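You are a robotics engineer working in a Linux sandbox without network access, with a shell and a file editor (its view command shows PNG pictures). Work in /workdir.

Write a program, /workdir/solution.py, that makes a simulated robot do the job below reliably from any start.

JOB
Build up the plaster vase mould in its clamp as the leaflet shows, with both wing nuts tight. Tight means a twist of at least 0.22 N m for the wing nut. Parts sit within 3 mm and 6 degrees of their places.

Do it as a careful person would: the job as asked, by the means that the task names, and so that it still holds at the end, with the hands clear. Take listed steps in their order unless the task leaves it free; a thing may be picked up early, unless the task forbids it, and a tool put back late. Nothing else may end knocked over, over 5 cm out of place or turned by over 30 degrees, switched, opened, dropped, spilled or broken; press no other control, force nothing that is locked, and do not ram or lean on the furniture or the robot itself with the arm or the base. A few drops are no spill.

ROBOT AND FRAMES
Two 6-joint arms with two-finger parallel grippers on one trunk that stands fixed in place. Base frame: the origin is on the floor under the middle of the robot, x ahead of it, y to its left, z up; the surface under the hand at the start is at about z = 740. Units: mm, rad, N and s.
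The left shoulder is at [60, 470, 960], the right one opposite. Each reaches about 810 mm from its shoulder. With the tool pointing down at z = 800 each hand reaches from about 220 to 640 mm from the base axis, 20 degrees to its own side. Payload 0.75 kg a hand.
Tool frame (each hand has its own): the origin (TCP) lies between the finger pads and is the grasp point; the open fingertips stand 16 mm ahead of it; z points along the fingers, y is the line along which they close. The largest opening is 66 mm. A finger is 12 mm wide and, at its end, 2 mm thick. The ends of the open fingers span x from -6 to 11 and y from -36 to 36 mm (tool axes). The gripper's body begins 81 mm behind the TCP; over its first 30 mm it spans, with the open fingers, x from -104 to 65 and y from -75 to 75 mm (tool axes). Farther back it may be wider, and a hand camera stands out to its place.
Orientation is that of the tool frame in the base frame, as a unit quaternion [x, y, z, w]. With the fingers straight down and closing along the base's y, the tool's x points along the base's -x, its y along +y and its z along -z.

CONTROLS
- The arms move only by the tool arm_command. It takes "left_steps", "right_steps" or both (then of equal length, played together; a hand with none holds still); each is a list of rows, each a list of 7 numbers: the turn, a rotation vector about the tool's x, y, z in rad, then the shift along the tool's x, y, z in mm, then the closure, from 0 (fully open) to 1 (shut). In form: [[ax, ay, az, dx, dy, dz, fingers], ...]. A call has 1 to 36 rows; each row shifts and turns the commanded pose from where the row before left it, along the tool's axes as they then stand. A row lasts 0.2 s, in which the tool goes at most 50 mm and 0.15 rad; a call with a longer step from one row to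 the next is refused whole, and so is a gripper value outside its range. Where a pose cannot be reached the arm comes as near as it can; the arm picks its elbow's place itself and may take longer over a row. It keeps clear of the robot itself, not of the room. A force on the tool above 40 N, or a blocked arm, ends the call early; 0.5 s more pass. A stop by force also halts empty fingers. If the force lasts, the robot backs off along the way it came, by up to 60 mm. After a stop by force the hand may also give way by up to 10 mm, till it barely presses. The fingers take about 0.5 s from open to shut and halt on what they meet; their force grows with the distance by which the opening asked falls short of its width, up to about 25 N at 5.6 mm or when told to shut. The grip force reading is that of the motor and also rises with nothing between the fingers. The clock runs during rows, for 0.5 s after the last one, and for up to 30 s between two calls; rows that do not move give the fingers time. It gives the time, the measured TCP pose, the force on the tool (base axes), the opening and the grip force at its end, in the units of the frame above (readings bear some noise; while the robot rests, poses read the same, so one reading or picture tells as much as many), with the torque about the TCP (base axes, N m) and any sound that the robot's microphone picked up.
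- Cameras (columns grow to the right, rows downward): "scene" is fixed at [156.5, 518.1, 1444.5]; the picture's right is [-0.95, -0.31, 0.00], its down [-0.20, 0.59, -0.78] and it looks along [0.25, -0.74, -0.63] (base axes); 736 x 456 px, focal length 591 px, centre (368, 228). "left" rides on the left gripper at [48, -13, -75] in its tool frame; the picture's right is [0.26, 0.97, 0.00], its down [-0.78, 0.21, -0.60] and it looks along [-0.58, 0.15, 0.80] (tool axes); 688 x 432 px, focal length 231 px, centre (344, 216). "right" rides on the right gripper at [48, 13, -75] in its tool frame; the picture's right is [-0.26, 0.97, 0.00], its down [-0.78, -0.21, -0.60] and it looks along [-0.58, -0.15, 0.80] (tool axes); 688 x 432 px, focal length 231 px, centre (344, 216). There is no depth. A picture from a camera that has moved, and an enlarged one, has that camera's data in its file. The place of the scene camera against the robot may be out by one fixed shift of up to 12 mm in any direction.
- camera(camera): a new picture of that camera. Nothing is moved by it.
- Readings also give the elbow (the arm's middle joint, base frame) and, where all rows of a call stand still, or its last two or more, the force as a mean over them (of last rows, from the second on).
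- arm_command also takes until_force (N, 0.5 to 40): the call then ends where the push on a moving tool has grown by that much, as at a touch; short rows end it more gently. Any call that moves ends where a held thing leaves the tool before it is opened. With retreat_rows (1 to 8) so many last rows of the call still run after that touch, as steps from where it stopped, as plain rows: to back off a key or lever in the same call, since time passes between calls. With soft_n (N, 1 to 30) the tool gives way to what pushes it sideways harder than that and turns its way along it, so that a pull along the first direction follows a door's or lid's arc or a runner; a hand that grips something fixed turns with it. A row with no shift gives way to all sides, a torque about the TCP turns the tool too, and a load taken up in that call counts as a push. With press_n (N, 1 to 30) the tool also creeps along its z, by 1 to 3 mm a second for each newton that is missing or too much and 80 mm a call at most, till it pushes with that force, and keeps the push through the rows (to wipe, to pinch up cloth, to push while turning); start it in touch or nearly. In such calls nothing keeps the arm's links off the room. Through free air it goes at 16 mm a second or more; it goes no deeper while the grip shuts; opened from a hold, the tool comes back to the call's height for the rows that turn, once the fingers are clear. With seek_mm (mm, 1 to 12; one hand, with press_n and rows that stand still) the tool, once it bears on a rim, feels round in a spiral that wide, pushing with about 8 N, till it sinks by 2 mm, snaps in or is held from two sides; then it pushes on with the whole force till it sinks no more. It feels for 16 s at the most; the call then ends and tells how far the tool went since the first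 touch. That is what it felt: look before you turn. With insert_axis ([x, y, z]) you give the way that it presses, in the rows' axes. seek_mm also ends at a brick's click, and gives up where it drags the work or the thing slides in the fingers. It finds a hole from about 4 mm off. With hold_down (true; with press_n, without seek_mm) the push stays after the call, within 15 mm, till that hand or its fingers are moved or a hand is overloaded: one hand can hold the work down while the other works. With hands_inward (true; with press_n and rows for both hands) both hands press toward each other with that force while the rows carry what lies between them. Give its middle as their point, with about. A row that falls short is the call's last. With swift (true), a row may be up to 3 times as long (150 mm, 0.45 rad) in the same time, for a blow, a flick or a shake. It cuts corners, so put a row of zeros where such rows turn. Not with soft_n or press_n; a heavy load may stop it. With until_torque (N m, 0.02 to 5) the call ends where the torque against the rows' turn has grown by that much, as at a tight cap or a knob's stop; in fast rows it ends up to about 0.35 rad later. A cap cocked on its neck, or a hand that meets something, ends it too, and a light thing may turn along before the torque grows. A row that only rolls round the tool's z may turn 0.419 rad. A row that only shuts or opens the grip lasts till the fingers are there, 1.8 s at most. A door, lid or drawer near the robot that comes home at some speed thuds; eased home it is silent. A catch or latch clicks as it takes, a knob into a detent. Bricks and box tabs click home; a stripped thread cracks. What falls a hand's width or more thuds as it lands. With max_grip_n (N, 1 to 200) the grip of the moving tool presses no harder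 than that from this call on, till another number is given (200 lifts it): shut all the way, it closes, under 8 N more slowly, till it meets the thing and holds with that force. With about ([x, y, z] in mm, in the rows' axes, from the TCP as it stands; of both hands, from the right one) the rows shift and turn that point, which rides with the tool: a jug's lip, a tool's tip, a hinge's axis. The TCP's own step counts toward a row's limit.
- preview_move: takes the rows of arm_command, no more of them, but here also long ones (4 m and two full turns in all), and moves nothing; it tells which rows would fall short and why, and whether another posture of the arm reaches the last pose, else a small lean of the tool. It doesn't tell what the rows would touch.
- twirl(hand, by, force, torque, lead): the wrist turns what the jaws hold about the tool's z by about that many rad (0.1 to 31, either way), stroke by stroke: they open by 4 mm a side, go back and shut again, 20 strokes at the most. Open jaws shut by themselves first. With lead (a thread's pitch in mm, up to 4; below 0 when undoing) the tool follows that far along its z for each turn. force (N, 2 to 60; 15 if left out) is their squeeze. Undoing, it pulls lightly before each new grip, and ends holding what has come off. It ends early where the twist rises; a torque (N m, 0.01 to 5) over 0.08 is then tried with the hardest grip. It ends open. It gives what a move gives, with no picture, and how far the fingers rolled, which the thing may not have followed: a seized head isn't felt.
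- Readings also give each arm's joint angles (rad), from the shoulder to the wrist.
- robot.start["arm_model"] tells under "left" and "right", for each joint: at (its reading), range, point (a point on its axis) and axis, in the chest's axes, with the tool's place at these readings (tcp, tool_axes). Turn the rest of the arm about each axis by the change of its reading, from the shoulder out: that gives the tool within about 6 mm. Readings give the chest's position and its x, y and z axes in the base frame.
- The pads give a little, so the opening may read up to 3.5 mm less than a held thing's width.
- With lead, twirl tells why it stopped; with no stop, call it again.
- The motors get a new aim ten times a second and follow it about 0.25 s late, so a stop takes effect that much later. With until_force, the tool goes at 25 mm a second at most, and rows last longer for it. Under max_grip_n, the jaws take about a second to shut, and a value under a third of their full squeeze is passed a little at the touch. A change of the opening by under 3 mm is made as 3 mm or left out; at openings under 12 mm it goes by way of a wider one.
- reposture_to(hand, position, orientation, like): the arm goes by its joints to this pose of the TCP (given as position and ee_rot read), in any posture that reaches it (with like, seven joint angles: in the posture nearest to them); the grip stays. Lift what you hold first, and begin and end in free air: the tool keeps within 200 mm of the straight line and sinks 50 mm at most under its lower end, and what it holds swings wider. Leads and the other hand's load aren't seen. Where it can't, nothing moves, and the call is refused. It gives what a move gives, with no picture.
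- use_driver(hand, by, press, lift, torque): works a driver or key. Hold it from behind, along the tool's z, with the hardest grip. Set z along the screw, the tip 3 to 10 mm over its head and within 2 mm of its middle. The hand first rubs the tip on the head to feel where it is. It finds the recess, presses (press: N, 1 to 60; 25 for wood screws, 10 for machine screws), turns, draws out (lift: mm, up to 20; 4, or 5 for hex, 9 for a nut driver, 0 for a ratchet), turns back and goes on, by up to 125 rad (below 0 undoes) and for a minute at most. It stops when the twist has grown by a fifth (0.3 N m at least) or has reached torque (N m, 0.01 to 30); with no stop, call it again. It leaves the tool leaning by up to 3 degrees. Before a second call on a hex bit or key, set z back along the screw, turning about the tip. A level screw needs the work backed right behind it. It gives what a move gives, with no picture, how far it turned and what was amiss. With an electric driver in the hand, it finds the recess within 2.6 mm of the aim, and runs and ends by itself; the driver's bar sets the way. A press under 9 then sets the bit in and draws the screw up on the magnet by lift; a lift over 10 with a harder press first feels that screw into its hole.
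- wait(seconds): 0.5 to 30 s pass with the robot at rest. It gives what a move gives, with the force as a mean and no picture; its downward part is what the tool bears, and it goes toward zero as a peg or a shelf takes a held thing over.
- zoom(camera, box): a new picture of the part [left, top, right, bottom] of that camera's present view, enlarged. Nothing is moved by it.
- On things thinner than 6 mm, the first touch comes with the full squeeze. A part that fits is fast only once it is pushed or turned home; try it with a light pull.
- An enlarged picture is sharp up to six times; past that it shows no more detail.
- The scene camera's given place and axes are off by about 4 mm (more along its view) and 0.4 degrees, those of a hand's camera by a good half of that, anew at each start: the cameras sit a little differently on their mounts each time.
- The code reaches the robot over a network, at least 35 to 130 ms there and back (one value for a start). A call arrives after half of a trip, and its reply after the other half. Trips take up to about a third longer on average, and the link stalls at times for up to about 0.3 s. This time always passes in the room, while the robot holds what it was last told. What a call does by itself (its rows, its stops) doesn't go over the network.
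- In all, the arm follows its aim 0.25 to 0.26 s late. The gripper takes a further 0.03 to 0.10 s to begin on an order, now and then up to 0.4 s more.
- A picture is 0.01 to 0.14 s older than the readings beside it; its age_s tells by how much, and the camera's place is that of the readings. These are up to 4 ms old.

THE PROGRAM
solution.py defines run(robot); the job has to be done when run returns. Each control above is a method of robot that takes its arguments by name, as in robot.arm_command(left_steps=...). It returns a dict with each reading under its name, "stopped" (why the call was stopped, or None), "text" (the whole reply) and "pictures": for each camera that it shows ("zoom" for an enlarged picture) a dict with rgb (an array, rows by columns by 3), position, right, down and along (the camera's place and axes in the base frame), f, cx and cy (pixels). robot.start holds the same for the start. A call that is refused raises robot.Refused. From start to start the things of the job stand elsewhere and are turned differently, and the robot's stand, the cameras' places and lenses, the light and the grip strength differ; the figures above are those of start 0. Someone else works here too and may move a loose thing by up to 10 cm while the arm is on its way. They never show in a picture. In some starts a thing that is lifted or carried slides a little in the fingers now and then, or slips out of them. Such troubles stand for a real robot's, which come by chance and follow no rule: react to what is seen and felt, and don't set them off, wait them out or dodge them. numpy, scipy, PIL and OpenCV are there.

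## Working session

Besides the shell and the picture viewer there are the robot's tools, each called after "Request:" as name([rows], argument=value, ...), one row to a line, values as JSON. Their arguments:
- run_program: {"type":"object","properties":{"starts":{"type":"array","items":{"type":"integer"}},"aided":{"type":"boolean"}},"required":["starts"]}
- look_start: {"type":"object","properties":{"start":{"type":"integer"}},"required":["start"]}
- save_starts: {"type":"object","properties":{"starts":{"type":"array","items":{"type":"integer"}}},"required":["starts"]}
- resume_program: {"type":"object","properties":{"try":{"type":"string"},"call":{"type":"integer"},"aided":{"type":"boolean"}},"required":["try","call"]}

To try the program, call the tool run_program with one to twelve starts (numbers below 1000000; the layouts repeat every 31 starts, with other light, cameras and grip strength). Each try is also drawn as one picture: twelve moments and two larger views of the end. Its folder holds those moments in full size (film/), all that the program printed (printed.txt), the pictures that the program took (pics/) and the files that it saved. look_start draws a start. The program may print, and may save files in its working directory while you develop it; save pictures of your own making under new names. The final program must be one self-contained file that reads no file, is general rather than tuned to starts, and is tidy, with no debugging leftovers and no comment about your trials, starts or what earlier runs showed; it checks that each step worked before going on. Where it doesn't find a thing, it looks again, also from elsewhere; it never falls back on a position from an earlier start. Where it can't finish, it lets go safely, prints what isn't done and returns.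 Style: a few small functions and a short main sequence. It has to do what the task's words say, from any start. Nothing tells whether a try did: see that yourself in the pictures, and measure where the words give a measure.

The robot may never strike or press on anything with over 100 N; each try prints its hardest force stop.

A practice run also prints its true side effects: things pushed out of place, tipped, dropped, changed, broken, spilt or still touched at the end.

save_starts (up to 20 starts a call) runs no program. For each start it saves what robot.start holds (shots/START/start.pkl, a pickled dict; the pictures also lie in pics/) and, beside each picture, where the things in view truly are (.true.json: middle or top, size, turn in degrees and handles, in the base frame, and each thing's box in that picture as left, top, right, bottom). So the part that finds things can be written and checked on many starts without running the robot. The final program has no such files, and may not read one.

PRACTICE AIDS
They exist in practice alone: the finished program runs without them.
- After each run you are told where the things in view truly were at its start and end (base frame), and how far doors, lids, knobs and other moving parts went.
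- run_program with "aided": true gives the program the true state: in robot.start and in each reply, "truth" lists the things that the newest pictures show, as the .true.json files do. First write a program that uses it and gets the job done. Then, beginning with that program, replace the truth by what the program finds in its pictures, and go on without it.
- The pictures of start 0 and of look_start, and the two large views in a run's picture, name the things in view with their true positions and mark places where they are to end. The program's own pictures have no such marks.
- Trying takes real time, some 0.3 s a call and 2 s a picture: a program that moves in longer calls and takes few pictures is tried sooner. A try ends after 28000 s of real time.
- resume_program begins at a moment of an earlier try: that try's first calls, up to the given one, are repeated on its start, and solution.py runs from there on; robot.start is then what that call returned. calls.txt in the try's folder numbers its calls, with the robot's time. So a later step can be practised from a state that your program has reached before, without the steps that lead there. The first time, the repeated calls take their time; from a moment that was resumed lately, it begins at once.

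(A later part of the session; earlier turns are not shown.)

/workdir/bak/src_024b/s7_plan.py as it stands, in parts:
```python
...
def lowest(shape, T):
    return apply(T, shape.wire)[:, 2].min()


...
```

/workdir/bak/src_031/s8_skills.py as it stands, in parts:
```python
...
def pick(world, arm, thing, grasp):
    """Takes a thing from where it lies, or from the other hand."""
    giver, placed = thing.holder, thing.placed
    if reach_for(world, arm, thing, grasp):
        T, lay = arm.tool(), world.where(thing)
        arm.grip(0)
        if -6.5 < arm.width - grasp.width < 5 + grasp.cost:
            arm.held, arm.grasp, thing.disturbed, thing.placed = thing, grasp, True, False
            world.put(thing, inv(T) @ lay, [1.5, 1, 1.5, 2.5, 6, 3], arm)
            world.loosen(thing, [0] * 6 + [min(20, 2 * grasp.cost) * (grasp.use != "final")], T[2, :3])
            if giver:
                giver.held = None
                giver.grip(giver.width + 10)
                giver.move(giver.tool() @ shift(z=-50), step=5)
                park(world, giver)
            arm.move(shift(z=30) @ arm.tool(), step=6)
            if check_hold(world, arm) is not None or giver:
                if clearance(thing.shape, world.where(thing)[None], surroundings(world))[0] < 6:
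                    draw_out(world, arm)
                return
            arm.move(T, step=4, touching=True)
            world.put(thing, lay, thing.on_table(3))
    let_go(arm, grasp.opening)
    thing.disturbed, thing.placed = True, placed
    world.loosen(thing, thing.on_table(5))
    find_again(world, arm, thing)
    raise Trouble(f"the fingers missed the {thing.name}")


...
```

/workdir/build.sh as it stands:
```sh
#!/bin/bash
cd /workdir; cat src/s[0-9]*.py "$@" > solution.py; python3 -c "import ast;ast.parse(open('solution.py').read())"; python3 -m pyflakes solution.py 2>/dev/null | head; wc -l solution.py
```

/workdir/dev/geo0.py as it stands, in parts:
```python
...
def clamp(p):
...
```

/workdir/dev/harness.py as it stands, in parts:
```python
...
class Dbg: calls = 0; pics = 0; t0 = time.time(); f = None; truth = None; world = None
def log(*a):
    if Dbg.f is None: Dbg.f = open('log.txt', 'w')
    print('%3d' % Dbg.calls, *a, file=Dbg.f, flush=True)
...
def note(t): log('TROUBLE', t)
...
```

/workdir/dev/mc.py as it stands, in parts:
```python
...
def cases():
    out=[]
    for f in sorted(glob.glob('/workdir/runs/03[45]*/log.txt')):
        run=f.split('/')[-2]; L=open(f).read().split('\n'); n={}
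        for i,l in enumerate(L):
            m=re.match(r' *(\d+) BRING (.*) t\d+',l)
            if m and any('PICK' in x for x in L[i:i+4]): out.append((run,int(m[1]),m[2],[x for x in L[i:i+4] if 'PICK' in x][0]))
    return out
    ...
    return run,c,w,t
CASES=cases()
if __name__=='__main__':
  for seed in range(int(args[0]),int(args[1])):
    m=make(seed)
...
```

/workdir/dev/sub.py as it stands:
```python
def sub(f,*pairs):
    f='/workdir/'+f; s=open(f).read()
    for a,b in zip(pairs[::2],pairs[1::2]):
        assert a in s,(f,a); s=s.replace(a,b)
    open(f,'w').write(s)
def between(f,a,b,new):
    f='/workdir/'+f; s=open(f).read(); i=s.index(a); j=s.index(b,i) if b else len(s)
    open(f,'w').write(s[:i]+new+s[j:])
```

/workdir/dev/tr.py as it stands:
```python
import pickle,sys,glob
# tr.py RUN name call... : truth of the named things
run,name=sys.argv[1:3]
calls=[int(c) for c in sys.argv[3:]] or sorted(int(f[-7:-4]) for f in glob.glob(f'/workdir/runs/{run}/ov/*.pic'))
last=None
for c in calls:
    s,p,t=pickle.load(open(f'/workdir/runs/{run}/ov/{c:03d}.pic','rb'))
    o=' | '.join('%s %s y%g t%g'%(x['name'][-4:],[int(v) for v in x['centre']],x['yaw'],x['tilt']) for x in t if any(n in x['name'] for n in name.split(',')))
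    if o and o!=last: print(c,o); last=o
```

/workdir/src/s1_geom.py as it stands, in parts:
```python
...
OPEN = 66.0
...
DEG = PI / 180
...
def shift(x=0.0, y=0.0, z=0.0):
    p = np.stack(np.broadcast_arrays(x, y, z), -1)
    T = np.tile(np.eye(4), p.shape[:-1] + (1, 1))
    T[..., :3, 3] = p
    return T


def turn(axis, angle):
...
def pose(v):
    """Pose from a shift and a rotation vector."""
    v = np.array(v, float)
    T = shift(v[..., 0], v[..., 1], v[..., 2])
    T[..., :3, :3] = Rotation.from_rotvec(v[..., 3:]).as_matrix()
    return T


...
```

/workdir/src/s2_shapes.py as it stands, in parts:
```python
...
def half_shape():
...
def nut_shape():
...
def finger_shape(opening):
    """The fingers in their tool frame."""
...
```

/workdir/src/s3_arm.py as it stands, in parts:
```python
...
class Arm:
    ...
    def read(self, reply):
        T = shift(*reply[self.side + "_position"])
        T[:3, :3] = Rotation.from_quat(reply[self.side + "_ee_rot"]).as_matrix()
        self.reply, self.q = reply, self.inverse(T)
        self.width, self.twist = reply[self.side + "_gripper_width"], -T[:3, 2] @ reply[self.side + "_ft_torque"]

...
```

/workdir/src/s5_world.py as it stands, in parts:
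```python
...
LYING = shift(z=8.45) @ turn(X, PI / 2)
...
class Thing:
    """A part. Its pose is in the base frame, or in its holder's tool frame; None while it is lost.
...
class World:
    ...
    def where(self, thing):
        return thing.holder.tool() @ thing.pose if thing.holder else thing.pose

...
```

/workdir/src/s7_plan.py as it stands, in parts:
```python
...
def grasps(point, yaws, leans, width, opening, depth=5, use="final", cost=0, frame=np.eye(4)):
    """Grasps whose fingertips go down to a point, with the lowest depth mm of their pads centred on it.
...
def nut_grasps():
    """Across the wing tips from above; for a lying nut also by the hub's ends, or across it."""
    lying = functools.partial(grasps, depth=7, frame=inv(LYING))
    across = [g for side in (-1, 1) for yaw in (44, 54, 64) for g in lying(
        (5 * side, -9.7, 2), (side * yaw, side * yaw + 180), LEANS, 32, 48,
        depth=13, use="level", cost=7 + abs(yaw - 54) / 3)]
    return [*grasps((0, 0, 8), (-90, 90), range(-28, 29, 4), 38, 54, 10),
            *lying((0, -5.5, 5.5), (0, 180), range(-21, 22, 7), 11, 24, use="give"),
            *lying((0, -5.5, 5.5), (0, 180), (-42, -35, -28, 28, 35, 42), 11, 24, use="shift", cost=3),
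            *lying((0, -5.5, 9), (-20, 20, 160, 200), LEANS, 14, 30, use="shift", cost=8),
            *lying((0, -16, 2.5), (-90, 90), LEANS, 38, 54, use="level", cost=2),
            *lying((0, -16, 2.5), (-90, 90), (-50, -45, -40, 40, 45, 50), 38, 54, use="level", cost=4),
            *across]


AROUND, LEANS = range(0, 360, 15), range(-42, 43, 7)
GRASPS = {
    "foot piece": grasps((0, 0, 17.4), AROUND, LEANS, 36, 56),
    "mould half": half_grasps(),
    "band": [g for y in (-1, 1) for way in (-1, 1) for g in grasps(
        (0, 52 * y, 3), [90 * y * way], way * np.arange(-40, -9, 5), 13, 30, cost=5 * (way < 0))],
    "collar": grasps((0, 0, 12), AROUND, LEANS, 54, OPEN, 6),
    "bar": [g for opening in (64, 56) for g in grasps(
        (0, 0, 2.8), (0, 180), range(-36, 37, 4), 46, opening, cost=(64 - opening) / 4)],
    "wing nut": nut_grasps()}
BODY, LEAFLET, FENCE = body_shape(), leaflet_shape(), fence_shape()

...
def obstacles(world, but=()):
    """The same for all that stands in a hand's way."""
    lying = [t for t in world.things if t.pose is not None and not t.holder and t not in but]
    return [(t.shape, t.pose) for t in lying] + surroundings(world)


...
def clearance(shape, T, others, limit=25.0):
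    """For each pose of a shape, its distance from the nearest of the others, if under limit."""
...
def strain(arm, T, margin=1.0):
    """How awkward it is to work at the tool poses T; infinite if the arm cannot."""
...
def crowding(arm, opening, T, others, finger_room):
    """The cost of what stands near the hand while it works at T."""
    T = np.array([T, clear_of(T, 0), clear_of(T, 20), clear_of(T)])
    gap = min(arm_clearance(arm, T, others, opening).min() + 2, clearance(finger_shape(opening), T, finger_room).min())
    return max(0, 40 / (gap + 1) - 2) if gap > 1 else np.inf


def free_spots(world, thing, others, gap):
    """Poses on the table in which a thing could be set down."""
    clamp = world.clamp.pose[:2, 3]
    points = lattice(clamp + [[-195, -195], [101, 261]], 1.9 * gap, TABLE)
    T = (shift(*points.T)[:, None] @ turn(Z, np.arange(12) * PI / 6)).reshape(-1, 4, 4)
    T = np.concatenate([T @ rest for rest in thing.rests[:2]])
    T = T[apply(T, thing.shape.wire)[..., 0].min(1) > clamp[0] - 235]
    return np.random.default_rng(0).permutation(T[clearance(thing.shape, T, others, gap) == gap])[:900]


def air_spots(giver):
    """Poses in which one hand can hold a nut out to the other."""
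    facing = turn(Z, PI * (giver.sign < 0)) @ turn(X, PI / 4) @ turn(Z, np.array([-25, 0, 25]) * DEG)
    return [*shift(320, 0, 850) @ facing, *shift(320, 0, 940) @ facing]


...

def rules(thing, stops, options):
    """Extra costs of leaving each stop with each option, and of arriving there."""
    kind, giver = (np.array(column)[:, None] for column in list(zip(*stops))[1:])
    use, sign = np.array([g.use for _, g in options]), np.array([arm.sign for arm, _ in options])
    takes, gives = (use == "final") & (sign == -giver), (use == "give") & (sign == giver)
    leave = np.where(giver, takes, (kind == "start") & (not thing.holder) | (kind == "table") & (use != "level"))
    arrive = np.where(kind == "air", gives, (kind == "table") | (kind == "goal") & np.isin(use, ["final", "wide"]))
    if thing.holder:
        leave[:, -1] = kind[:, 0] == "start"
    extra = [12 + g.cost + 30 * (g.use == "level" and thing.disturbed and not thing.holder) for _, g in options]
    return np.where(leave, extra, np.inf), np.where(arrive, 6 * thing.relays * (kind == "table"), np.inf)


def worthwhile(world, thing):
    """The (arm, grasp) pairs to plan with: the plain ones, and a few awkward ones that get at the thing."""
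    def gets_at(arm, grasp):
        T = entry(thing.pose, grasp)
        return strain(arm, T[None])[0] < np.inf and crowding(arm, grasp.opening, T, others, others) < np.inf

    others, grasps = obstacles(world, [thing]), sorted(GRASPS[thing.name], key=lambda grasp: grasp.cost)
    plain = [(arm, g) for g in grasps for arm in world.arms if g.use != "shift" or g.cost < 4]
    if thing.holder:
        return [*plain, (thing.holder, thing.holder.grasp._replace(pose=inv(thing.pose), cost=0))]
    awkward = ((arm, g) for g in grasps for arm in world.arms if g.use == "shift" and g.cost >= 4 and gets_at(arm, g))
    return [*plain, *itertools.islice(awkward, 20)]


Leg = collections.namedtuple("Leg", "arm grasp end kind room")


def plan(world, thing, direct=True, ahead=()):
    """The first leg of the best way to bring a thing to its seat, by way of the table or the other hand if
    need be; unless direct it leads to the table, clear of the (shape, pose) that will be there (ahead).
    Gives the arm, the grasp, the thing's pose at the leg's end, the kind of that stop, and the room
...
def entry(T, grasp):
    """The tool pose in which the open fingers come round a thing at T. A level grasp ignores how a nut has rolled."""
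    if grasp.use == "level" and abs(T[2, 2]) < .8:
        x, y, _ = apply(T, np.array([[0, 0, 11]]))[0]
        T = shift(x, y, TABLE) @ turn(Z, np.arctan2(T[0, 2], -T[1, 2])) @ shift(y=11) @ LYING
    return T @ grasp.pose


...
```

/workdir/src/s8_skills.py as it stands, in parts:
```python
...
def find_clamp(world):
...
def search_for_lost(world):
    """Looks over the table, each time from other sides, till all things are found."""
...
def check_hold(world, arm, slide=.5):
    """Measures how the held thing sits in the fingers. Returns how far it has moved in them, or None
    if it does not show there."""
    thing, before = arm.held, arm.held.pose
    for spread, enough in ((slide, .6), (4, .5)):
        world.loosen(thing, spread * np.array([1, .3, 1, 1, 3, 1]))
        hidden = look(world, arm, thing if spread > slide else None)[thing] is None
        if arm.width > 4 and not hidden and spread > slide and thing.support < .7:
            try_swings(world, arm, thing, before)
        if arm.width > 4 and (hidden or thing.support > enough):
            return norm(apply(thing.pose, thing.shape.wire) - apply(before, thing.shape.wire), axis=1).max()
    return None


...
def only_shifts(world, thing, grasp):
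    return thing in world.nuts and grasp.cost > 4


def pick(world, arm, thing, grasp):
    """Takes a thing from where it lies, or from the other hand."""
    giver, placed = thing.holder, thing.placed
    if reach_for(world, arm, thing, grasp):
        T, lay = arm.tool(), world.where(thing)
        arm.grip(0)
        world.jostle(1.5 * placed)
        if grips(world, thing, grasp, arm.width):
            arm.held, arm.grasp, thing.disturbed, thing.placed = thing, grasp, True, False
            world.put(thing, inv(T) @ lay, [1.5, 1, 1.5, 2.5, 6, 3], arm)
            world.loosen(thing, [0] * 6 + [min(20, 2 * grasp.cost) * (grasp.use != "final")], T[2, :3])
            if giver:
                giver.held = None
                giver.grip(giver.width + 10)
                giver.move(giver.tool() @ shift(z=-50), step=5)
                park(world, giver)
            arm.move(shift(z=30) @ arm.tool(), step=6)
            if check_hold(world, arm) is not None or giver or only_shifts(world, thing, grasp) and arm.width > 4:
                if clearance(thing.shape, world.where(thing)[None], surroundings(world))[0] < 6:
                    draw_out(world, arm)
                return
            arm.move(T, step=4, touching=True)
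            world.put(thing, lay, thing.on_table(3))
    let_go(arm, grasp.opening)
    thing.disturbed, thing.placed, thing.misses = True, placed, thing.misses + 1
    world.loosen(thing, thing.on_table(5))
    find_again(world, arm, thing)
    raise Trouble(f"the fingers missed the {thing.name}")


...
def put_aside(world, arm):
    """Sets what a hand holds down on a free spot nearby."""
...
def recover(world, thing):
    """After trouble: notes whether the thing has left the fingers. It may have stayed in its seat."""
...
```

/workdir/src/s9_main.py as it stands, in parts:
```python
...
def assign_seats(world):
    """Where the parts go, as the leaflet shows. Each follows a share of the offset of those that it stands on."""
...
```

```bash
cd /workdir && export OMP_NUM_THREADS=1 OPENBLAS_NUM_THREADS=1 && cat > /tmp/ed.py <<'E'
exec(open('/workdir/dev/sub.py').read())
sub('src/s7_plan.py','''            *across]

''','''            *across]


def rough_nut_grasps():
    """Any hold on a lying nut from any side, also tilted and off its middle: enough to get it out of a corner."""
    found = []
    for aside, tilt, yaw in itertools.product((0, -14, 14), (0, -16, 16), AROUND):
        opening, cost = OPEN if aside else 48, 12 + abs(aside) / 2 + abs(tilt) / 3
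        middle = inv(LYING) @ shift(0, -9, 1.5 + opening / 2 * abs(np.sin(tilt * DEG)))
        frame = middle @ turn(Z, yaw * DEG) @ shift(y=aside) @ turn(X, tilt * DEG)
        found += grasps((0, 0, 0), [0], range(-54, 55, 6), 30, opening, 9, "level", cost, frame)
    return found

''','''"wing nut": nut_grasps()}''','''"wing nut": nut_grasps() + rough_nut_grasps()}''',
'''def free_spots(world, thing, others, gap):''','''def front_edge(world):
    return world.clamp.pose[0, 3] - 240


def free_spots(world, thing, others, gap):''',
'''.min(1) > clamp[0] - 235]''','''.min(1) > front_edge(world) + 5]''',
'''    return [*shift(320, 0, 850) @ facing, *shift(320, 0, 940) @ facing]''',
'''    return [T for x, z in itertools.product((320, 370), (850, 940)) for T in shift(x, 0, z) @ facing]''',
'''def rules(thing, stops, options):
    """Extra costs of leaving each stop with each option, and of arriving there."""
    kind, giver = (np.array(column)[:, None] for column in list(zip(*stops))[1:])
''','''def rules(world, thing, stops, options):
    """Extra costs of leaving each stop with each option, and of arriving there; stops near the table's edge are dear."""
    place, kind, giver = (np.array(column)[:, None] for column in zip(*stops))
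    brink = np.maximum(0, front_edge(world) + 130 - place[..., 0, 3]) / 18
''',
'''np.where(arrive, 6 * thing.relays * (kind == "table"), np.inf)''','''np.where(arrive, brink + 6 * thing.relays * (kind == "table"), np.inf)''',
'rules(thing, stops, options)','rules(world, thing, stops, options)')
between('src/s7_plan.py','def worthwhile(','Leg = ',
'''def worthwhile(world, thing):
    """The (arm, grasp) pairs to plan with: the plain ones, and a few awkward ones that get at the thing."""
    def gets_at(arm, grasp, T):
        fingers = finger_shape(grasp.opening)
        return (fingers.lowest(T) > .3 and clearance(fingers, T[None], [(thing.shape, thing.pose)])[0] > -1
                and crowding(arm, grasp.opening, T, others, others) < np.inf)

    others, plain, awkward = obstacles(world, [thing]), [], []
    for grasp in sorted(GRASPS[thing.name], key=lambda grasp: grasp.cost):
        (awkward if grasp.use in ("shift", "level") and grasp.cost >= 4 else plain).append(grasp)
    plain = [(arm, grasp) for grasp in plain for arm in world.arms]
    if thing.holder:
        return [*plain, (thing.holder, thing.holder.grasp._replace(pose=inv(thing.pose), cost=0))]
    T = np.reshape([entry(thing.pose, grasp) for grasp in awkward], (-1, 4, 4))
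    reached = np.argwhere(np.transpose([strain(arm, T) for arm in world.arms]) < np.inf)
    found = ((world.arms[side], awkward[k]) for k, side in reached if gets_at(world.arms[side], awkward[k], T[k]))
    return [*plain, *itertools.islice(found, 20)]


''')
E
python3 /tmp/ed.py; cat > /tmp/t.py <<'E'
exec(open('/workdir/dev/off.py').read())
for name in ('mould half','wing nut'):
    t=Thing(name,half_shape() if name[0]=='m' else nut_shape())
    import collections
    d=collections.defaultdict(list)
    for g in GRASPS[name]:
        if g.use in('shift','level') and g.cost>=4: d[round(g.cost)].append(clearance(finger_shape(g.opening),g.pose[None],[(t.shape,np.eye(4))])[0])
    print(name,{k:(len(v),round(min(v),1),round(float(np.median(v)),1),int(np.sum(np.array(v)<-1))) for k,v in sorted(d.items())})
E
python3 /tmp/t.py
```

```text
mould half {8: (60, np.float64(5.3), 9.1, 0), 15: (60, np.float64(8.2), 9.5, 0), 16: (60, np.float64(-3.8), 3.5, 4), 22: (120, np.float64(4.1), 7.4, 0), 29: (60, np.float64(5.4), 6.9, 0), 30: (120, np.float64(-1.8), 3.1, 7), 36: (180, np.float64(1.9), 4.8, 0), 44: (120, np.float64(1.0), 3.6, 0)}
wing nut {4: (12, np.float64(7.6), 8.1, 0), 7: (52, np.float64(4.7), 5.7, 0), 8: (52, np.float64(-0.1), 1.8, 0), 10: (104, np.float64(3.2), 5.4, 0), 12: (456, np.float64(3.1), 4.6, 0), 17: (912, np.float64(2.9), 5.0, 0), 19: (912, np.float64(-1.6), 3.0, 172), 24: (1824, np.float64(-1.4), 7.0, 114)}
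```

```bash
cd /workdir && export OMP_NUM_THREADS=1 OPENBLAS_NUM_THREADS=1 && cat > /tmp/t.py <<'E'
import sys
src=open('/workdir/dev/mc.py').read().replace("CASES=cases()","CASES=[c for c in cases() if c[2]=='wing nut' and c[1]<70]").replace("range(int(args[0]),int(args[1]))","map(int,args)")
exec(src)
E
(timeout 570 python3 /tmp/t.py 1 2 9 12 15 16 17 19 27 34 38 39 41 46 49 63 66 75 77 85 > /tmp/a.txt 2>&1 & timeout 570 python3 dev/tplan.py 17 8 4 > /tmp/b.txt 2>&1; wait); cat /tmp/a.txt /tmp/b.txt
```

```text
1 035_start62 22 wing nut early x436 [80. 62.] 145 |*wi r20/20L 17
2 035_start76 21 wing nut early x440 [87. 74.] 33 |*wi r24/24L 16
9 034_start45 44 wing nut early x439 [129. 170.] 175 |*wi l16/16L 22
12 035_start68 21 wing nut early x493 [125.   5.] 65 |*wi r44/44L 6
15 035_start76 44 wing nut early x439 [93. 99.] 16 |*wi l34/34L 26
16 035_start64 21 wing nut early x433 [83. 15.] 125 |*wi r20/20L 14
17 035_start70 22 wing nut early x482 [148. -36.] 133 |*wi r36/36L 17
19 035_start68 21 wing nut early x493 [128.  -3.] 22 |*wi r39/39L 10
27 034_start32 22 wing nut early x488 [82. 26.] 116 |*wi r24/24L 9
34 034_start36 40 wing nut early x437 [147.   6.] -126 |*wi r39/39L 6
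38 034_start43 46 wing nut early x487 [102.  33.] -132 |*wi r24/24L 23
39 035_start78 20 wing nut early x437 [ 77. -84.] 110 |*wi l24/24L 29
41 035_start68 42 wing nut early x492 [140. 130.] -62 |*wi l44/44L 11
46 035_start64 21 wing nut early x433 [155.  27.] -136 |*wi r39/39L 5
49 034_start32 22 wing nut early x488 [100. -44.] -53 |*wi r29/29L 11
63 035_start62 22 wing nut early x436 [79. 58.] 135 |*wi r16/16L 9
66 035_start78 20 wing nut early x437 [  98. -102.] -135 |*wi r34/34L 18
75 035_start68 42 wing nut early x492 [185. 234.] -114  0
77 034_start32 22 wing nut early x488 [121. -41.] 122 |*wi r30/30L 5
85 035_start70 22 wing nut early x482 [136. -39.] 51 |*wi r30/30L 11
17 |fo r7/7|mo l37FS36/37T r24F/24|mo l18F/18T r30FS1/30T r12F/12|ba r10/10|co r42/42|ba r20/20|wi r0h/45A l33/12T r8/8 sr4|wi r42/48T r28/28 sr24 sr4 62
8 |*wi r14h/14L|fo r7/7|mo l36F/36T r24F/24|mo r18F/18|ba r10/10|co r14/14|ba r16/16|wi r42/48T r4/4 sr2|wi r0h/45A l33/12T l28/28 sl22 sr2 66
4 |fo r0/0|mo l0F/0T l30F/30|mo l24F/24|ba r10/10|co l21/21|ba r12/12|wi l21h/45A r34/12 sr2|wi l45/45T l12/12 sl8 sr2 30
```

```bash
cd /workdir && cat > dev/x8.py <<'E'
def build(w):
    Dbg.world = w
    find_clamp(w); search_for_lost(w); assign_seats(w)
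    rnd = np.random.default_rng(1); res = []
    for n in range(12):
        search_for_lost(w)
        t = w.nuts[n % 2]; cost = (24, 17, 19, 24, 12, 24)[n % 6]; others = obstacles(w, [t])
        G = [g for g in GRASPS[t.name] if round(g.cost) == cost]; G = [G[i] for i in rnd.permutation(len(G))]
        def good(a, g):
            T = entry(t.pose, g); f = finger_shape(g.opening)
            return strain(a, T[None])[0] < 8 and f.lowest(T) > .3 and clearance(f, T[None], [(t.shape, t.pose)])[0] > -1 and crowding(a, g.opening, T, others, others) < 10
        o = next(((a, g) for g in G for a in w.arms if good(a, g)), None)
        if o is None: res.append((cost, 'none')); continue
        try:
            pick(w, o[0], t, o[1]); wd = o[0].width; put_aside(w, o[0]); res.append((cost, 'ok %.0f' % wd))
        except Trouble as e:
            recover(w, t); res.append((cost, str(e)[:30])); note(e)
            if t.holder: put_aside(w, t.holder)
        log('RESULT', res[-1])
    print(res)
E
./build.sh dev/harness.py dev/x8.py
```

```text
2095 solution.py
```

Request:
run_program(starts=[95,99], aided=true)

```text
start 95: the program ran to its end; ended at 19 s after 4 calls; force stops 0; side effects: none; picture: runs/036_start95/film.png
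truly, at the start (base frame, mm): plaster foot piece middle [558.0, -213.0, 754.0], turned -85.0 degrees; plaster mould half middle [517.0, 87.0, 780.0], turned -19.0 degrees; plaster mould half middle [408.0, 211.0, 780.0], turned -46.0 degrees; mould band middle [328.0, -201.0, 748.0], turned -118.0 degrees; plaster pouring collar middle [513.0, 216.0, 754.0], turned 38.0 degrees; clamp bar middle [305.0, 9.0, 747.0], turned -116.0 degrees; wing nut middle [553.0, -21.0, 748.0], turned -162.0 degrees; wing nut middle [405.0, 119.0, 748.0], turned 50.0 degrees; firing rod middle [355.0, 310.0, 763.0], turned 0.0 degrees; drilled post middle [495.0, 350.0, 838.0], turned -90.0 degrees; firing rod middle [355.0, 350.0, 763.0], turned 0.0 degrees; rod rest middle [400.0, 350.0, 753.0], turned -90.0 degrees; firing rod middle [355.0, 390.0, 763.0], turned 0.0 degrees
truly, at the end (base frame, mm): plaster foot piece middle [558.0, -213.0, 754.0], turned -85.0 degrees; plaster mould half middle [517.0, 87.0, 780.0], turned -19.0 degrees; plaster mould half middle [408.0, 211.0, 780.0], turned -46.0 degrees; mould band middle [328.0, -201.0, 748.0], turned -118.0 degrees; plaster pouring collar middle [513.0, 216.0, 754.0], turned 38.0 degrees; clamp bar middle [305.0, 9.0, 747.0], turned -116.0 degrees; wing nut middle [553.0, -21.0, 748.0], turned -162.0 degrees; wing nut middle [405.0, 119.0, 748.0], turned 50.0 degrees; firing rod middle [355.0, 390.0, 763.0], turned 0.0 degrees; firing rod middle [355.0, 350.0, 763.0], turned 0.0 degrees; firing rod middle [355.0, 310.0, 763.0], turned 0.0 degrees; drilled post middle [495.0, 350.0, 838.0], turned -90.0 degrees; rod rest middle [400.0, 350.0, 753.0], turned -90.0 degrees; square foot middle [420.0, 510.0, 759.0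], turned -90.0 degrees
Not finished: type object 'Dbg' has no attribute 'pic'. Not in place: bar, band, foot piece, mould half, mould half, collar, wing nut, wing nut. The wing nuts are not both tight.

start 99: the program ran to its end; ended at 18 s after 4 calls; force stops 0; side effects: none; picture: runs/036_start99/film.png
truly, at the start (base frame, mm): plaster foot piece middle [565.0, -282.0, 754.0], turned -29.0 degrees; plaster mould half middle [385.0, -100.0, 780.0], turned -97.0 degrees; plaster mould half middle [458.0, 117.0, 780.0], turned 118.0 degrees; mould band middle [360.0, -263.0, 748.0], turned -149.0 degrees; plaster pouring collar middle [332.0, 184.0, 754.0], turned -161.0 degrees; clamp bar middle [309.0, -67.0, 747.0], turned -94.0 degrees; wing nut middle [622.0, 86.0, 748.0], turned -74.0 degrees; wing nut middle [573.0, -71.0, 748.0], turned -6.0 degrees; firing rod middle [405.0, 261.0, 763.0], turned 0.0 degrees; firing rod middle [405.0, 301.0, 763.0], turned 0.0 degrees; drilled post middle [545.0, 300.0, 838.0], turned -90.0 degrees; firing rod middle [405.0, 341.0, 763.0], turned 0.0 degrees; rod rest middle [450.0, 300.0, 753.0], turned -90.0 degrees; square foot middle [470.0, 460.0, 759.0], turned -90.0 degrees
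truly, at the end (base frame, mm): plaster foot piece middle [565.0, -282.0, 754.0], turned -29.0 degrees; plaster mould half middle [385.0, -100.0, 780.0], turned -97.0 degrees; plaster mould half middle [458.0, 117.0, 780.0], turned 118.0 degrees; mould band middle [360.0, -263.0, 748.0], turned -149.0 degrees; plaster pouring collar middle [332.0, 184.0, 754.0], turned -161.0 degrees; clamp bar middle [309.0, -67.0, 747.0], turned -94.0 degrees; wing nut middle [622.0, 86.0, 748.0], turned -74.0 degrees; wing nut middle [573.0, -71.0, 748.0], turned -6.0 degrees; firing rod middle [405.0, 341.0, 763.0], turned 0.0 degrees; firing rod middle [405.0, 301.0, 763.0], turned 0.0 degrees; firing rod middle [405.0, 261.0, 763.0], turned 0.0 degrees; square foot middle [470.0, 460.0, 759.0], turned -90.0 degrees; drilled post middle [545.0, 300.0, 838.0], turned -90.0 degrees; rod rest middle [450.0, 300.0, 753.0], turned -90.0 degrees
Not finished: type object 'Dbg' has no attribute 'pic'. Not in place: bar, band, foot piece, mould half, mould half, collar, wing nut, wing nut. The wing nuts are not both tight.
```

```bash
cd /workdir && cat dev/x1.py | head -5 && ./build.sh dev/harness.py dev/x8.py dev/x1.py
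```

```text
_run = run
def run(robot):
    try:
        _run(Spy(robot)); log('END t%d' % (time.time() - Dbg.t0))
    except Exception:
2108 solution.py
```

Request:
run_program(starts=[95,99], aided=true)

```text
start 95: the program ran to its end; ended at 170 s after 44 calls; force stops 0; side effects: none; picture: runs/037_start95/film.png
truly, at the start (base frame, mm): plaster foot piece middle [558.0, -213.0, 754.0], turned -85.0 degrees; plaster mould half middle [517.0, 87.0, 780.0], turned -19.0 degrees; plaster mould half middle [408.0, 211.0, 780.0], turned -46.0 degrees; mould band middle [328.0, -201.0, 748.0], turned -118.0 degrees; plaster pouring collar middle [513.0, 216.0, 754.0], turned 38.0 degrees; clamp bar middle [305.0, 9.0, 747.0], turned -116.0 degrees; wing nut middle [553.0, -21.0, 748.0], turned -162.0 degrees; wing nut middle [405.0, 119.0, 748.0], turned 50.0 degrees; firing rod middle [355.0, 310.0, 763.0], turned 0.0 degrees; drilled post middle [495.0, 350.0, 838.0], turned -90.0 degrees; firing rod middle [355.0, 350.0, 763.0], turned 0.0 degrees; rod rest middle [400.0, 350.0, 753.0], turned -90.0 degrees; firing rod middle [355.0, 390.0, 763.0], turned 0.0 degrees
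truly, at the end (base frame, mm): plaster foot piece middle [558.0, -213.0, 754.0], turned -85.0 degrees; plaster mould half middle [517.0, 87.0, 780.0], turned -19.0 degrees; plaster mould half middle [408.0, 211.0, 780.0], turned -46.0 degrees; mould band middle [328.0, -201.0, 748.0], turned -118.0 degrees; plaster pouring collar middle [513.0, 216.0, 754.0], turned 38.0 degrees; clamp bar middle [305.0, 9.0, 747.0], turned -116.0 degrees; wing nut middle [248.0, 194.0, 747.0], turned -125.0 degrees; wing nut middle [405.0, 119.0, 748.0], turned 50.0 degrees; firing rod middle [355.0, 390.0, 763.0], turned 0.0 degrees; firing rod middle [355.0, 350.0, 763.0], turned 0.0 degrees; firing rod middle [355.0, 310.0, 763.0], turned 0.0 degrees; drilled post middle [495.0, 350.0, 838.0], turned -90.0 degrees; rod rest middle [400.0, 350.0, 753.0], turned -90.0 degrees; square foot middle [420.0, 510.0, 759.0], turned -90.0 degrees
Not finished: the wing nut has slid in the fingers. Not in place: bar, band, foot piece, mould half, mould half, collar, wing nut, wing nut. The wing nuts are not both tight.

start 99: the program ran to its end; ended at 261 s after 75 calls; force stops 0; side effects: none; picture: runs/037_start99/film.png
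truly, at the start (base frame, mm): plaster foot piece middle [565.0, -282.0, 754.0], turned -29.0 degrees; plaster mould half middle [385.0, -100.0, 780.0], turned -97.0 degrees; plaster mould half middle [458.0, 117.0, 780.0], turned 118.0 degrees; mould band middle [360.0, -263.0, 748.0], turned -149.0 degrees; plaster pouring collar middle [332.0, 184.0, 754.0], turned -161.0 degrees; clamp bar middle [309.0, -67.0, 747.0], turned -94.0 degrees; wing nut middle [622.0, 86.0, 748.0], turned -74.0 degrees; wing nut middle [573.0, -71.0, 748.0], turned -6.0 degrees; firing rod middle [405.0, 261.0, 763.0], turned 0.0 degrees; firing rod middle [405.0, 301.0, 763.0], turned 0.0 degrees; drilled post middle [545.0, 300.0, 838.0], turned -90.0 degrees; firing rod middle [405.0, 341.0, 763.0], turned 0.0 degrees; rod rest middle [450.0, 300.0, 753.0], turned -90.0 degrees; square foot middle [470.0, 460.0, 759.0], turned -90.0 degrees
truly, at the end (base frame, mm): plaster foot piece middle [565.0, -282.0, 754.0], turned -29.0 degrees; plaster mould half middle [385.0, -100.0, 780.0], turned -97.0 degrees; plaster mould half middle [458.0, 117.0, 780.0], turned 118.0 degrees; mould band middle [360.0, -263.0, 748.0], turned -149.0 degrees; plaster pouring collar middle [332.0, 184.0, 754.0], turned -161.0 degrees; clamp bar middle [309.0, -67.0, 747.0], turned -94.0 degrees; wing nut middle [573.0, 81.0, 748.0], turned -90.0 degrees; wing nut middle [573.0, -87.0, 748.0], turned 18.0 degrees; firing rod middle [405.0, 341.0, 763.0], turned 0.0 degrees; firing rod middle [405.0, 301.0, 763.0], turned 0.0 degrees; firing rod middle [405.0, 261.0, 763.0], turned 0.0 degrees; square foot middle [470.0, 460.0, 759.0], turned -90.0 degrees; drilled post middle [545.0, 300.0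, 838.0], turned -90.0 degrees; rod rest middle [450.0, 300.0, 753.0], turned -90.0 degrees
truly, parts that move: brown post carton front top flap turns from 90 (shut) to 0 (open) degrees: 0 at the start, 0 to 0 on the way, 0 at the end
Not finished: found no spot for the wing nut. Not in place: bar, band, foot piece, mould half, mould half, collar, wing nut, wing nut. The wing nuts are not both tight.
```

```bash
cd /workdir && awk '$1>=22' runs/037_start95/log.txt | grep -v "travel\|^  *File\|^    " | cut -c1-150 | head -50; echo; awk '$1>=22' runs/037_start99/log.txt | grep  "PICK\|grip\|check_hold\|RESULT\|TROUBLE\|PUT\|locate" | cut -c1-150; python3 dev/tr.py 037_start99 nut | cut -c1-120
```

```text
 25 look r wi98 cl96 mo94 wi95 mo89 dtool [-2.5  0.6  0.8  0.   0.2  0.1] 
 26   move  miss [ 3.9 -0.2  6.8  0.5 -0.6  0.1] F [-10.9  -6.4   2. ]
 27 look r wi100 cl97 mo94 wi95 mo81 dtool [ 0.1 -0.   0.3 -0.  -0.  -0.1] 
 28   move  miss [ 0.8  0.1  0.7  0.  -0.2 -0.2] F [-9.3 -7.2  3.5]
 28   trim True [ 0.8  0.1  0.7  0.  -0.2 -0.2]
 29   move  miss [-1.5 -0.3  0.1 -0.   0.1  0. ] F [-8.9 -6.6  3.6]
 30   grip 0 -> 9.6 24.9N [538.5 -15.4 767.7]
 31   move  miss [ 3.1  1.   8.8  0.3 -0.7 -0.2] F [ 8.8  5.9 -5.3]
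 32 look r wi!37 cl96 mo78 wi88 mo90 dtool [ 0.2 -0.2  0.4 -0.  -0.  -0. ] dheld[ 0.  0.  0. -0.  0.  0.]
 33 look r anew cl96 mo75 wi84 mo91 dtool [ 0.1 -0.2 -0.  -0.1 -0.  -0. ] dheld[ 0.  0.  0. -0.  0.  0.]
 33   check_hold 0.0 [  -0.7 -113.    29.1   60.    82.5   83.5]
 33   pick in hand vs plan [ 1.5 -0.1  0.2 -0.1  0.   0.3]
 33 PUT_ASIDE  t133
 33 SET_DOWN  t138
 33 CARRY  t138
 36 look r wi79 wi89 mo95 mo94 co100 dtool [-2.   0.1 -2.7 -0.1  0.   0.1] dheld[-11.8  -5.9   6.3   5.4  43.8   7.1]
 36   check_hold 18.4 [190.7  95.7 165.1  28.7 123.3 119.7]
 36 TROUBLE the wing nut has slid in the fingers
 36 PUT_ASIDE  t160
 36 SET_DOWN  t165
 36 CARRY  t165
 38 look r wi!34 mo91 dtool [ 0.3 -0.5  0.1  0.   0.1 -0. ] dheld[-0. -0. -0.  0.  0.  0.]
 39 look r anew wi79 mo87 dtool [-0.  -0.1  0.2  0.  -0.   0. ] dheld[ 3.1  9.7 -4.7  3.1  2.5 19.3]
 39   check_hold 16.6 [ 213.4  153.2   53.6  -17.6 -120.1 -112.5]
 39 FAILED Traceback (most recent call last):
<run_path>.Slid: the wing nut has slid in the fingers
During handling of the above exception, another exception occurred:
Traceback (most recent call last):
<run_path>.Slid: the wing nut has slid in the fingers
 39 PUT_ASIDE  t179
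 39 PUT_ASIDE  t182
 39 PUT_ASIDE  t189
 40 STOPPED arm_command stopped in row 3 (right hand): the force on the tool changed by as much as was asked; the commanded pose now lies on the row's
 40   move  miss [  2.    2.7 -33.2   1.1  -0.   -0.1] F [-1.6 -0.8 -1.7]
 41   grip 21.6 -> 21.6 0.1N [255.  175.  797.3]
 42   move  miss [-1.6 -1.5 -3.9 -0.5  0.1  0.4] F [ 0.   0.1 -4.3]
 44 END t225

 31   grip 0 -> 0.0 17.9N [591.7 -77.2 772.4]
 32   grip 66 -> 65.7 0.0N [591.5 -78.1 770.2]
 34 TROUBLE the fingers missed the wing nut
 34 RESULT (24, 'the fingers missed the wing nu')
 34 PICK left wing nut w30 lean 38 tw level at [ 169.4 -142.5    8.2   15.9 -119.  -119.1] t138
 45   grip 0 -> 18.3 24.3N [627.2  93.1 766.1]
 47   check_hold 5.3 [ 168.7 -142.2   33.1   29.6 -116.6 -119.8]
 47 PUT_ASIDE  t175
 49   check_hold 1.2 [166.2 -94.   77.4  -2.6 127.8 123.9]
 51   check_hold 0.6 [167.5 -95.   39.8  -3.9 128.8 122.7]
 54   grip 30.3 -> 29.4 0.1N [580.   92.4 765. ]
 56   locate wing nut True [162.4 -93.2   8.2 -20.6 115.9 115.8]
 56 RESULT (17, 'ok 18')
 56 PICK right wing nut w30 lean 24 tw level at [ 20.4 -82.1   7.6  85.6 -55.3 -78.8] t216
 67   grip 0 -> 17.7 23.7N [572.8 -80.8 757.5]
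 70   check_hold 13.9 [ 18.8 -70.5  30.5 100.6 -32.9 -83.1]
 70 PUT_ASIDE  t261
 70 TROUBLE found no spot for the wing nut
 70 PUT_ASIDE  t265
 70 PUT_ASIDE  t270
 70 PUT_ASIDE  t274
 70 PUT_ASIDE  t278
 72   grip 29.7 -> 29.7 0.0N [572.5 -84.2 773.3]
3  nut [622, 86, 748] y-74 t90 |  nut [573, -71, 748] y-6 t90
34  nut [622, 86, 748] y-74 t90 |  nut [573, -70, 748] y5 t90
47  nut [621, 85, 772] y-69 t92 |  nut [573, -70, 748] y5 t90
49  nut [573, 85, 817] y-90 t93 |  nut [573, -70, 748] y5 t90
51  nut [574, 86, 779] y-90 t93 |  nut [573, -70, 748] y5 t90
56  nut [573, 81, 748] y-90 t90 |  nut [573, -70, 748] y5 t90
69  nut [573, 81, 748] y-90 t90 |  nut [572, -84, 769] y2 t89
70  nut [573, 81, 748] y-90 t90 |  nut [573, -84, 770] y2 t89
```

```bash
cd /workdir && cat > /tmp/ed.py <<'E'
exec(open('/workdir/dev/sub.py').read())
sub('src/s8_skills.py','''    if it does not show there."""
    thing, before = arm.held, arm.held.pose
''','''    if it does not show there. A nut that is only being shifted may sit anyhow."""
    thing, before = arm.held, arm.held.pose
    if only_shifts(world, thing, arm.grasp):
        return 0 if arm.width > 4 else None
''',' is not None or giver or only_shifts(world, thing, grasp) and arm.width > 4:',' is not None or giver:')
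E
python3 /tmp/ed.py; ./build.sh dev/harness.py dev/x8.py dev/x1.py
```

```text
2110 solution.py
```

Request:
run_program(starts=[95,99], aided=true)

```text
start 95: the program ran to its end; ended at 576 s after 161 calls; force stops 0; side effects: none; picture: runs/038_start95/film.png
truly, at the start (base frame, mm): plaster foot piece middle [558.0, -213.0, 754.0], turned -85.0 degrees; plaster mould half middle [517.0, 87.0, 780.0], turned -19.0 degrees; plaster mould half middle [408.0, 211.0, 780.0], turned -46.0 degrees; mould band middle [328.0, -201.0, 748.0], turned -118.0 degrees; plaster pouring collar middle [513.0, 216.0, 754.0], turned 38.0 degrees; clamp bar middle [305.0, 9.0, 747.0], turned -116.0 degrees; wing nut middle [553.0, -21.0, 748.0], turned -162.0 degrees; wing nut middle [405.0, 119.0, 748.0], turned 50.0 degrees; firing rod middle [355.0, 310.0, 763.0], turned 0.0 degrees; drilled post middle [495.0, 350.0, 838.0], turned -90.0 degrees; firing rod middle [355.0, 350.0, 763.0], turned 0.0 degrees; rod rest middle [400.0, 350.0, 753.0], turned -90.0 degrees; firing rod middle [355.0, 390.0, 763.0], turned 0.0 degrees
truly, at the end (base frame, mm): plaster foot piece middle [558.0, -213.0, 754.0], turned -85.0 degrees; plaster mould half middle [517.0, 87.0, 780.0], turned -19.0 degrees; plaster mould half middle [408.0, 211.0, 780.0], turned -46.0 degrees; mould band middle [328.0, -201.0, 748.0], turned -118.0 degrees; plaster pouring collar middle [513.0, 216.0, 754.0], turned 38.0 degrees; clamp bar middle [305.0, 9.0, 747.0], turned -116.0 degrees; wing nut middle [432.0, -251.0, 748.0], turned -48.0 degrees; wing nut middle [283.0, 101.0, 750.0], turned -102.0 degrees; firing rod middle [355.0, 390.0, 763.0], turned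 0.0 degrees; firing rod middle [355.0, 350.0, 763.0], turned 0.0 degrees; firing rod middle [355.0, 310.0, 763.0], turned 0.0 degrees; drilled post middle [495.0, 350.0, 838.0], turned -90.0 degrees; rod rest middle [400.0, 350.0, 753.0], turned -90.0 degrees; square foot middle [420.0, 510.0, 759.0], turned -90.0 degrees
Not finished: found no spot for the wing nut. Not in place: bar, band, foot piece, mould half, mould half, collar, wing nut, wing nut. The wing nuts are not both tight.

start 99: the program ran to its end; ended at 265 s after 70 calls; force stops 0; side effects: none; picture: runs/038_start99/film.png
truly, at the start (base frame, mm): plaster foot piece middle [565.0, -282.0, 754.0], turned -29.0 degrees; plaster mould half middle [385.0, -100.0, 780.0], turned -97.0 degrees; plaster mould half middle [458.0, 117.0, 780.0], turned 118.0 degrees; mould band middle [360.0, -263.0, 748.0], turned -149.0 degrees; plaster pouring collar middle [332.0, 184.0, 754.0], turned -161.0 degrees; clamp bar middle [309.0, -67.0, 747.0], turned -94.0 degrees; wing nut middle [622.0, 86.0, 748.0], turned -74.0 degrees; wing nut middle [573.0, -71.0, 748.0], turned -6.0 degrees; firing rod middle [405.0, 261.0, 763.0], turned 0.0 degrees; firing rod middle [405.0, 301.0, 763.0], turned 0.0 degrees; drilled post middle [545.0, 300.0, 838.0], turned -90.0 degrees; firing rod middle [405.0, 341.0, 763.0], turned 0.0 degrees; rod rest middle [450.0, 300.0, 753.0], turned -90.0 degrees; square foot middle [470.0, 460.0, 759.0], turned -90.0 degrees
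truly, at the end (base frame, mm): plaster foot piece middle [565.0, -282.0, 754.0], turned -29.0 degrees; plaster mould half middle [385.0, -100.0, 780.0], turned -97.0 degrees; plaster mould half middle [458.0, 117.0, 780.0], turned 118.0 degrees; mould band middle [360.0, -263.0, 748.0], turned -149.0 degrees; plaster pouring collar middle [332.0, 184.0, 754.0], turned -161.0 degrees; clamp bar middle [309.0, -67.0, 747.0], turned -94.0 degrees; wing nut middle [393.0, 31.0, 748.0], turned 44.0 degrees; wing nut middle [572.0, -72.0, 748.0], turned 2.0 degrees; firing rod middle [405.0, 341.0, 763.0], turned 0.0 degrees; firing rod middle [405.0, 301.0, 763.0], turned 0.0 degrees; firing rod middle [405.0, 261.0, 763.0], turned 0.0 degrees; square foot middle [470.0, 460.0, 759.0], turned -90.0 degrees; drilled post middle [545.0, 300.0, 838.0], turned -90.0 degrees; rod rest middle [450.0, 300.0, 753.0], turned -90.0 degrees
truly, parts that move: brown post carton front top flap turns from 90 (shut) to 0 (open) degrees: 0 at the start, 0 to 0 on the way, 0 at the end
Not finished: found no spot for the wing nut. Not in place: bar, band, foot piece, mould half, mould half, collar, wing nut, wing nut. The wing nuts are not both tight.
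```

```bash
cd /workdir && for s in 95 99; do awk '$1>=22' runs/038_start$s/log.txt | grep  "grip 0\|RESULT\|locate\|STOPP\|TEXT\|FAILED" | cut -c1-110; done
```

```text
 25   locate wing nut True [ -63.9 -152.9    7.    19.5  102.1   90.7]
 25 RESULT (24, 'the wing nut is not where it w')
 35   grip 0 -> 11.2 25.3N [393.4 120.3 765. ]
 44   locate wing nut True [168.7 161.6   8.3  62.9  68.1  41.6]
 44 RESULT (17, 'ok 10')
 54   grip 0 -> 10.8 25.1N [568.8 -81.  758.4]
 62   locate wing nut True [-179.9  -12.     8.5   71.3   56.9   28.1]
 62 RESULT (19, 'ok 11')
 72   grip 0 -> 10.8 24.6N [272.3 152.3 766.4]
 80   locate wing nut True [137.1 182.6   8.3 -15.7 114.9 113.1]
 80 RESULT (24, 'ok 10')
 90   grip 0 -> 12.8 25.1N [ 453.4 -210.2  757.5]
 97   locate wing nut True [-175.2  -27.7    8.4   86.4   51.5   78.6]
 97 RESULT (12, 'ok 13')
107   grip 0 -> 10.0 24.9N [246.9  91.5 764.2]
112   locate wing nut True [131.6 157.1  -0.2   0.    0.  168.9]
112 RESULT (24, 'the wing nut is not where it w')
122   grip 0 -> 16.8 25.0N [ 467.8 -194.5  766.6]
131   locate wing nut True [-202.2   21.2   13.1   57.9 -130.1  -68.6]
131 RESULT (24, 'ok 10')
139   grip 0 -> 12.4 25.3N [ 401.  -257.5  756.7]
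147   locate wing nut True [-209.9    1.2    8.3   70.3  -87.1 -106.3]
147 RESULT (19, 'ok 12')
155   grip 0 -> 13.6 25.4N [ 428.  -249.   760.5]
156 FAILED Traceback (most recent call last):
157 STOPPED arm_command stopped in row 5 (right hand): the force on the tool changed by as much as was asked; 
 31   grip 0 -> 0.0 19.1N [589.8 -77.2 772.3]
 34 RESULT (24, 'the fingers missed the wing nu')
 45   grip 0 -> 18.0 23.6N [628.1  91.4 766.7]
 54   locate wing nut True [147.9 108.8   8.4  84.7 -56.6 -82.9]
 54 RESULT (17, 'ok 18')
 64   grip 0 -> 10.5 23.9N [387.1  51.  766.5]
 65 FAILED Traceback (most recent call last):
 66 STOPPED arm_command stopped in row 4 (right hand): the force on the tool changed by as much as was asked; 
```

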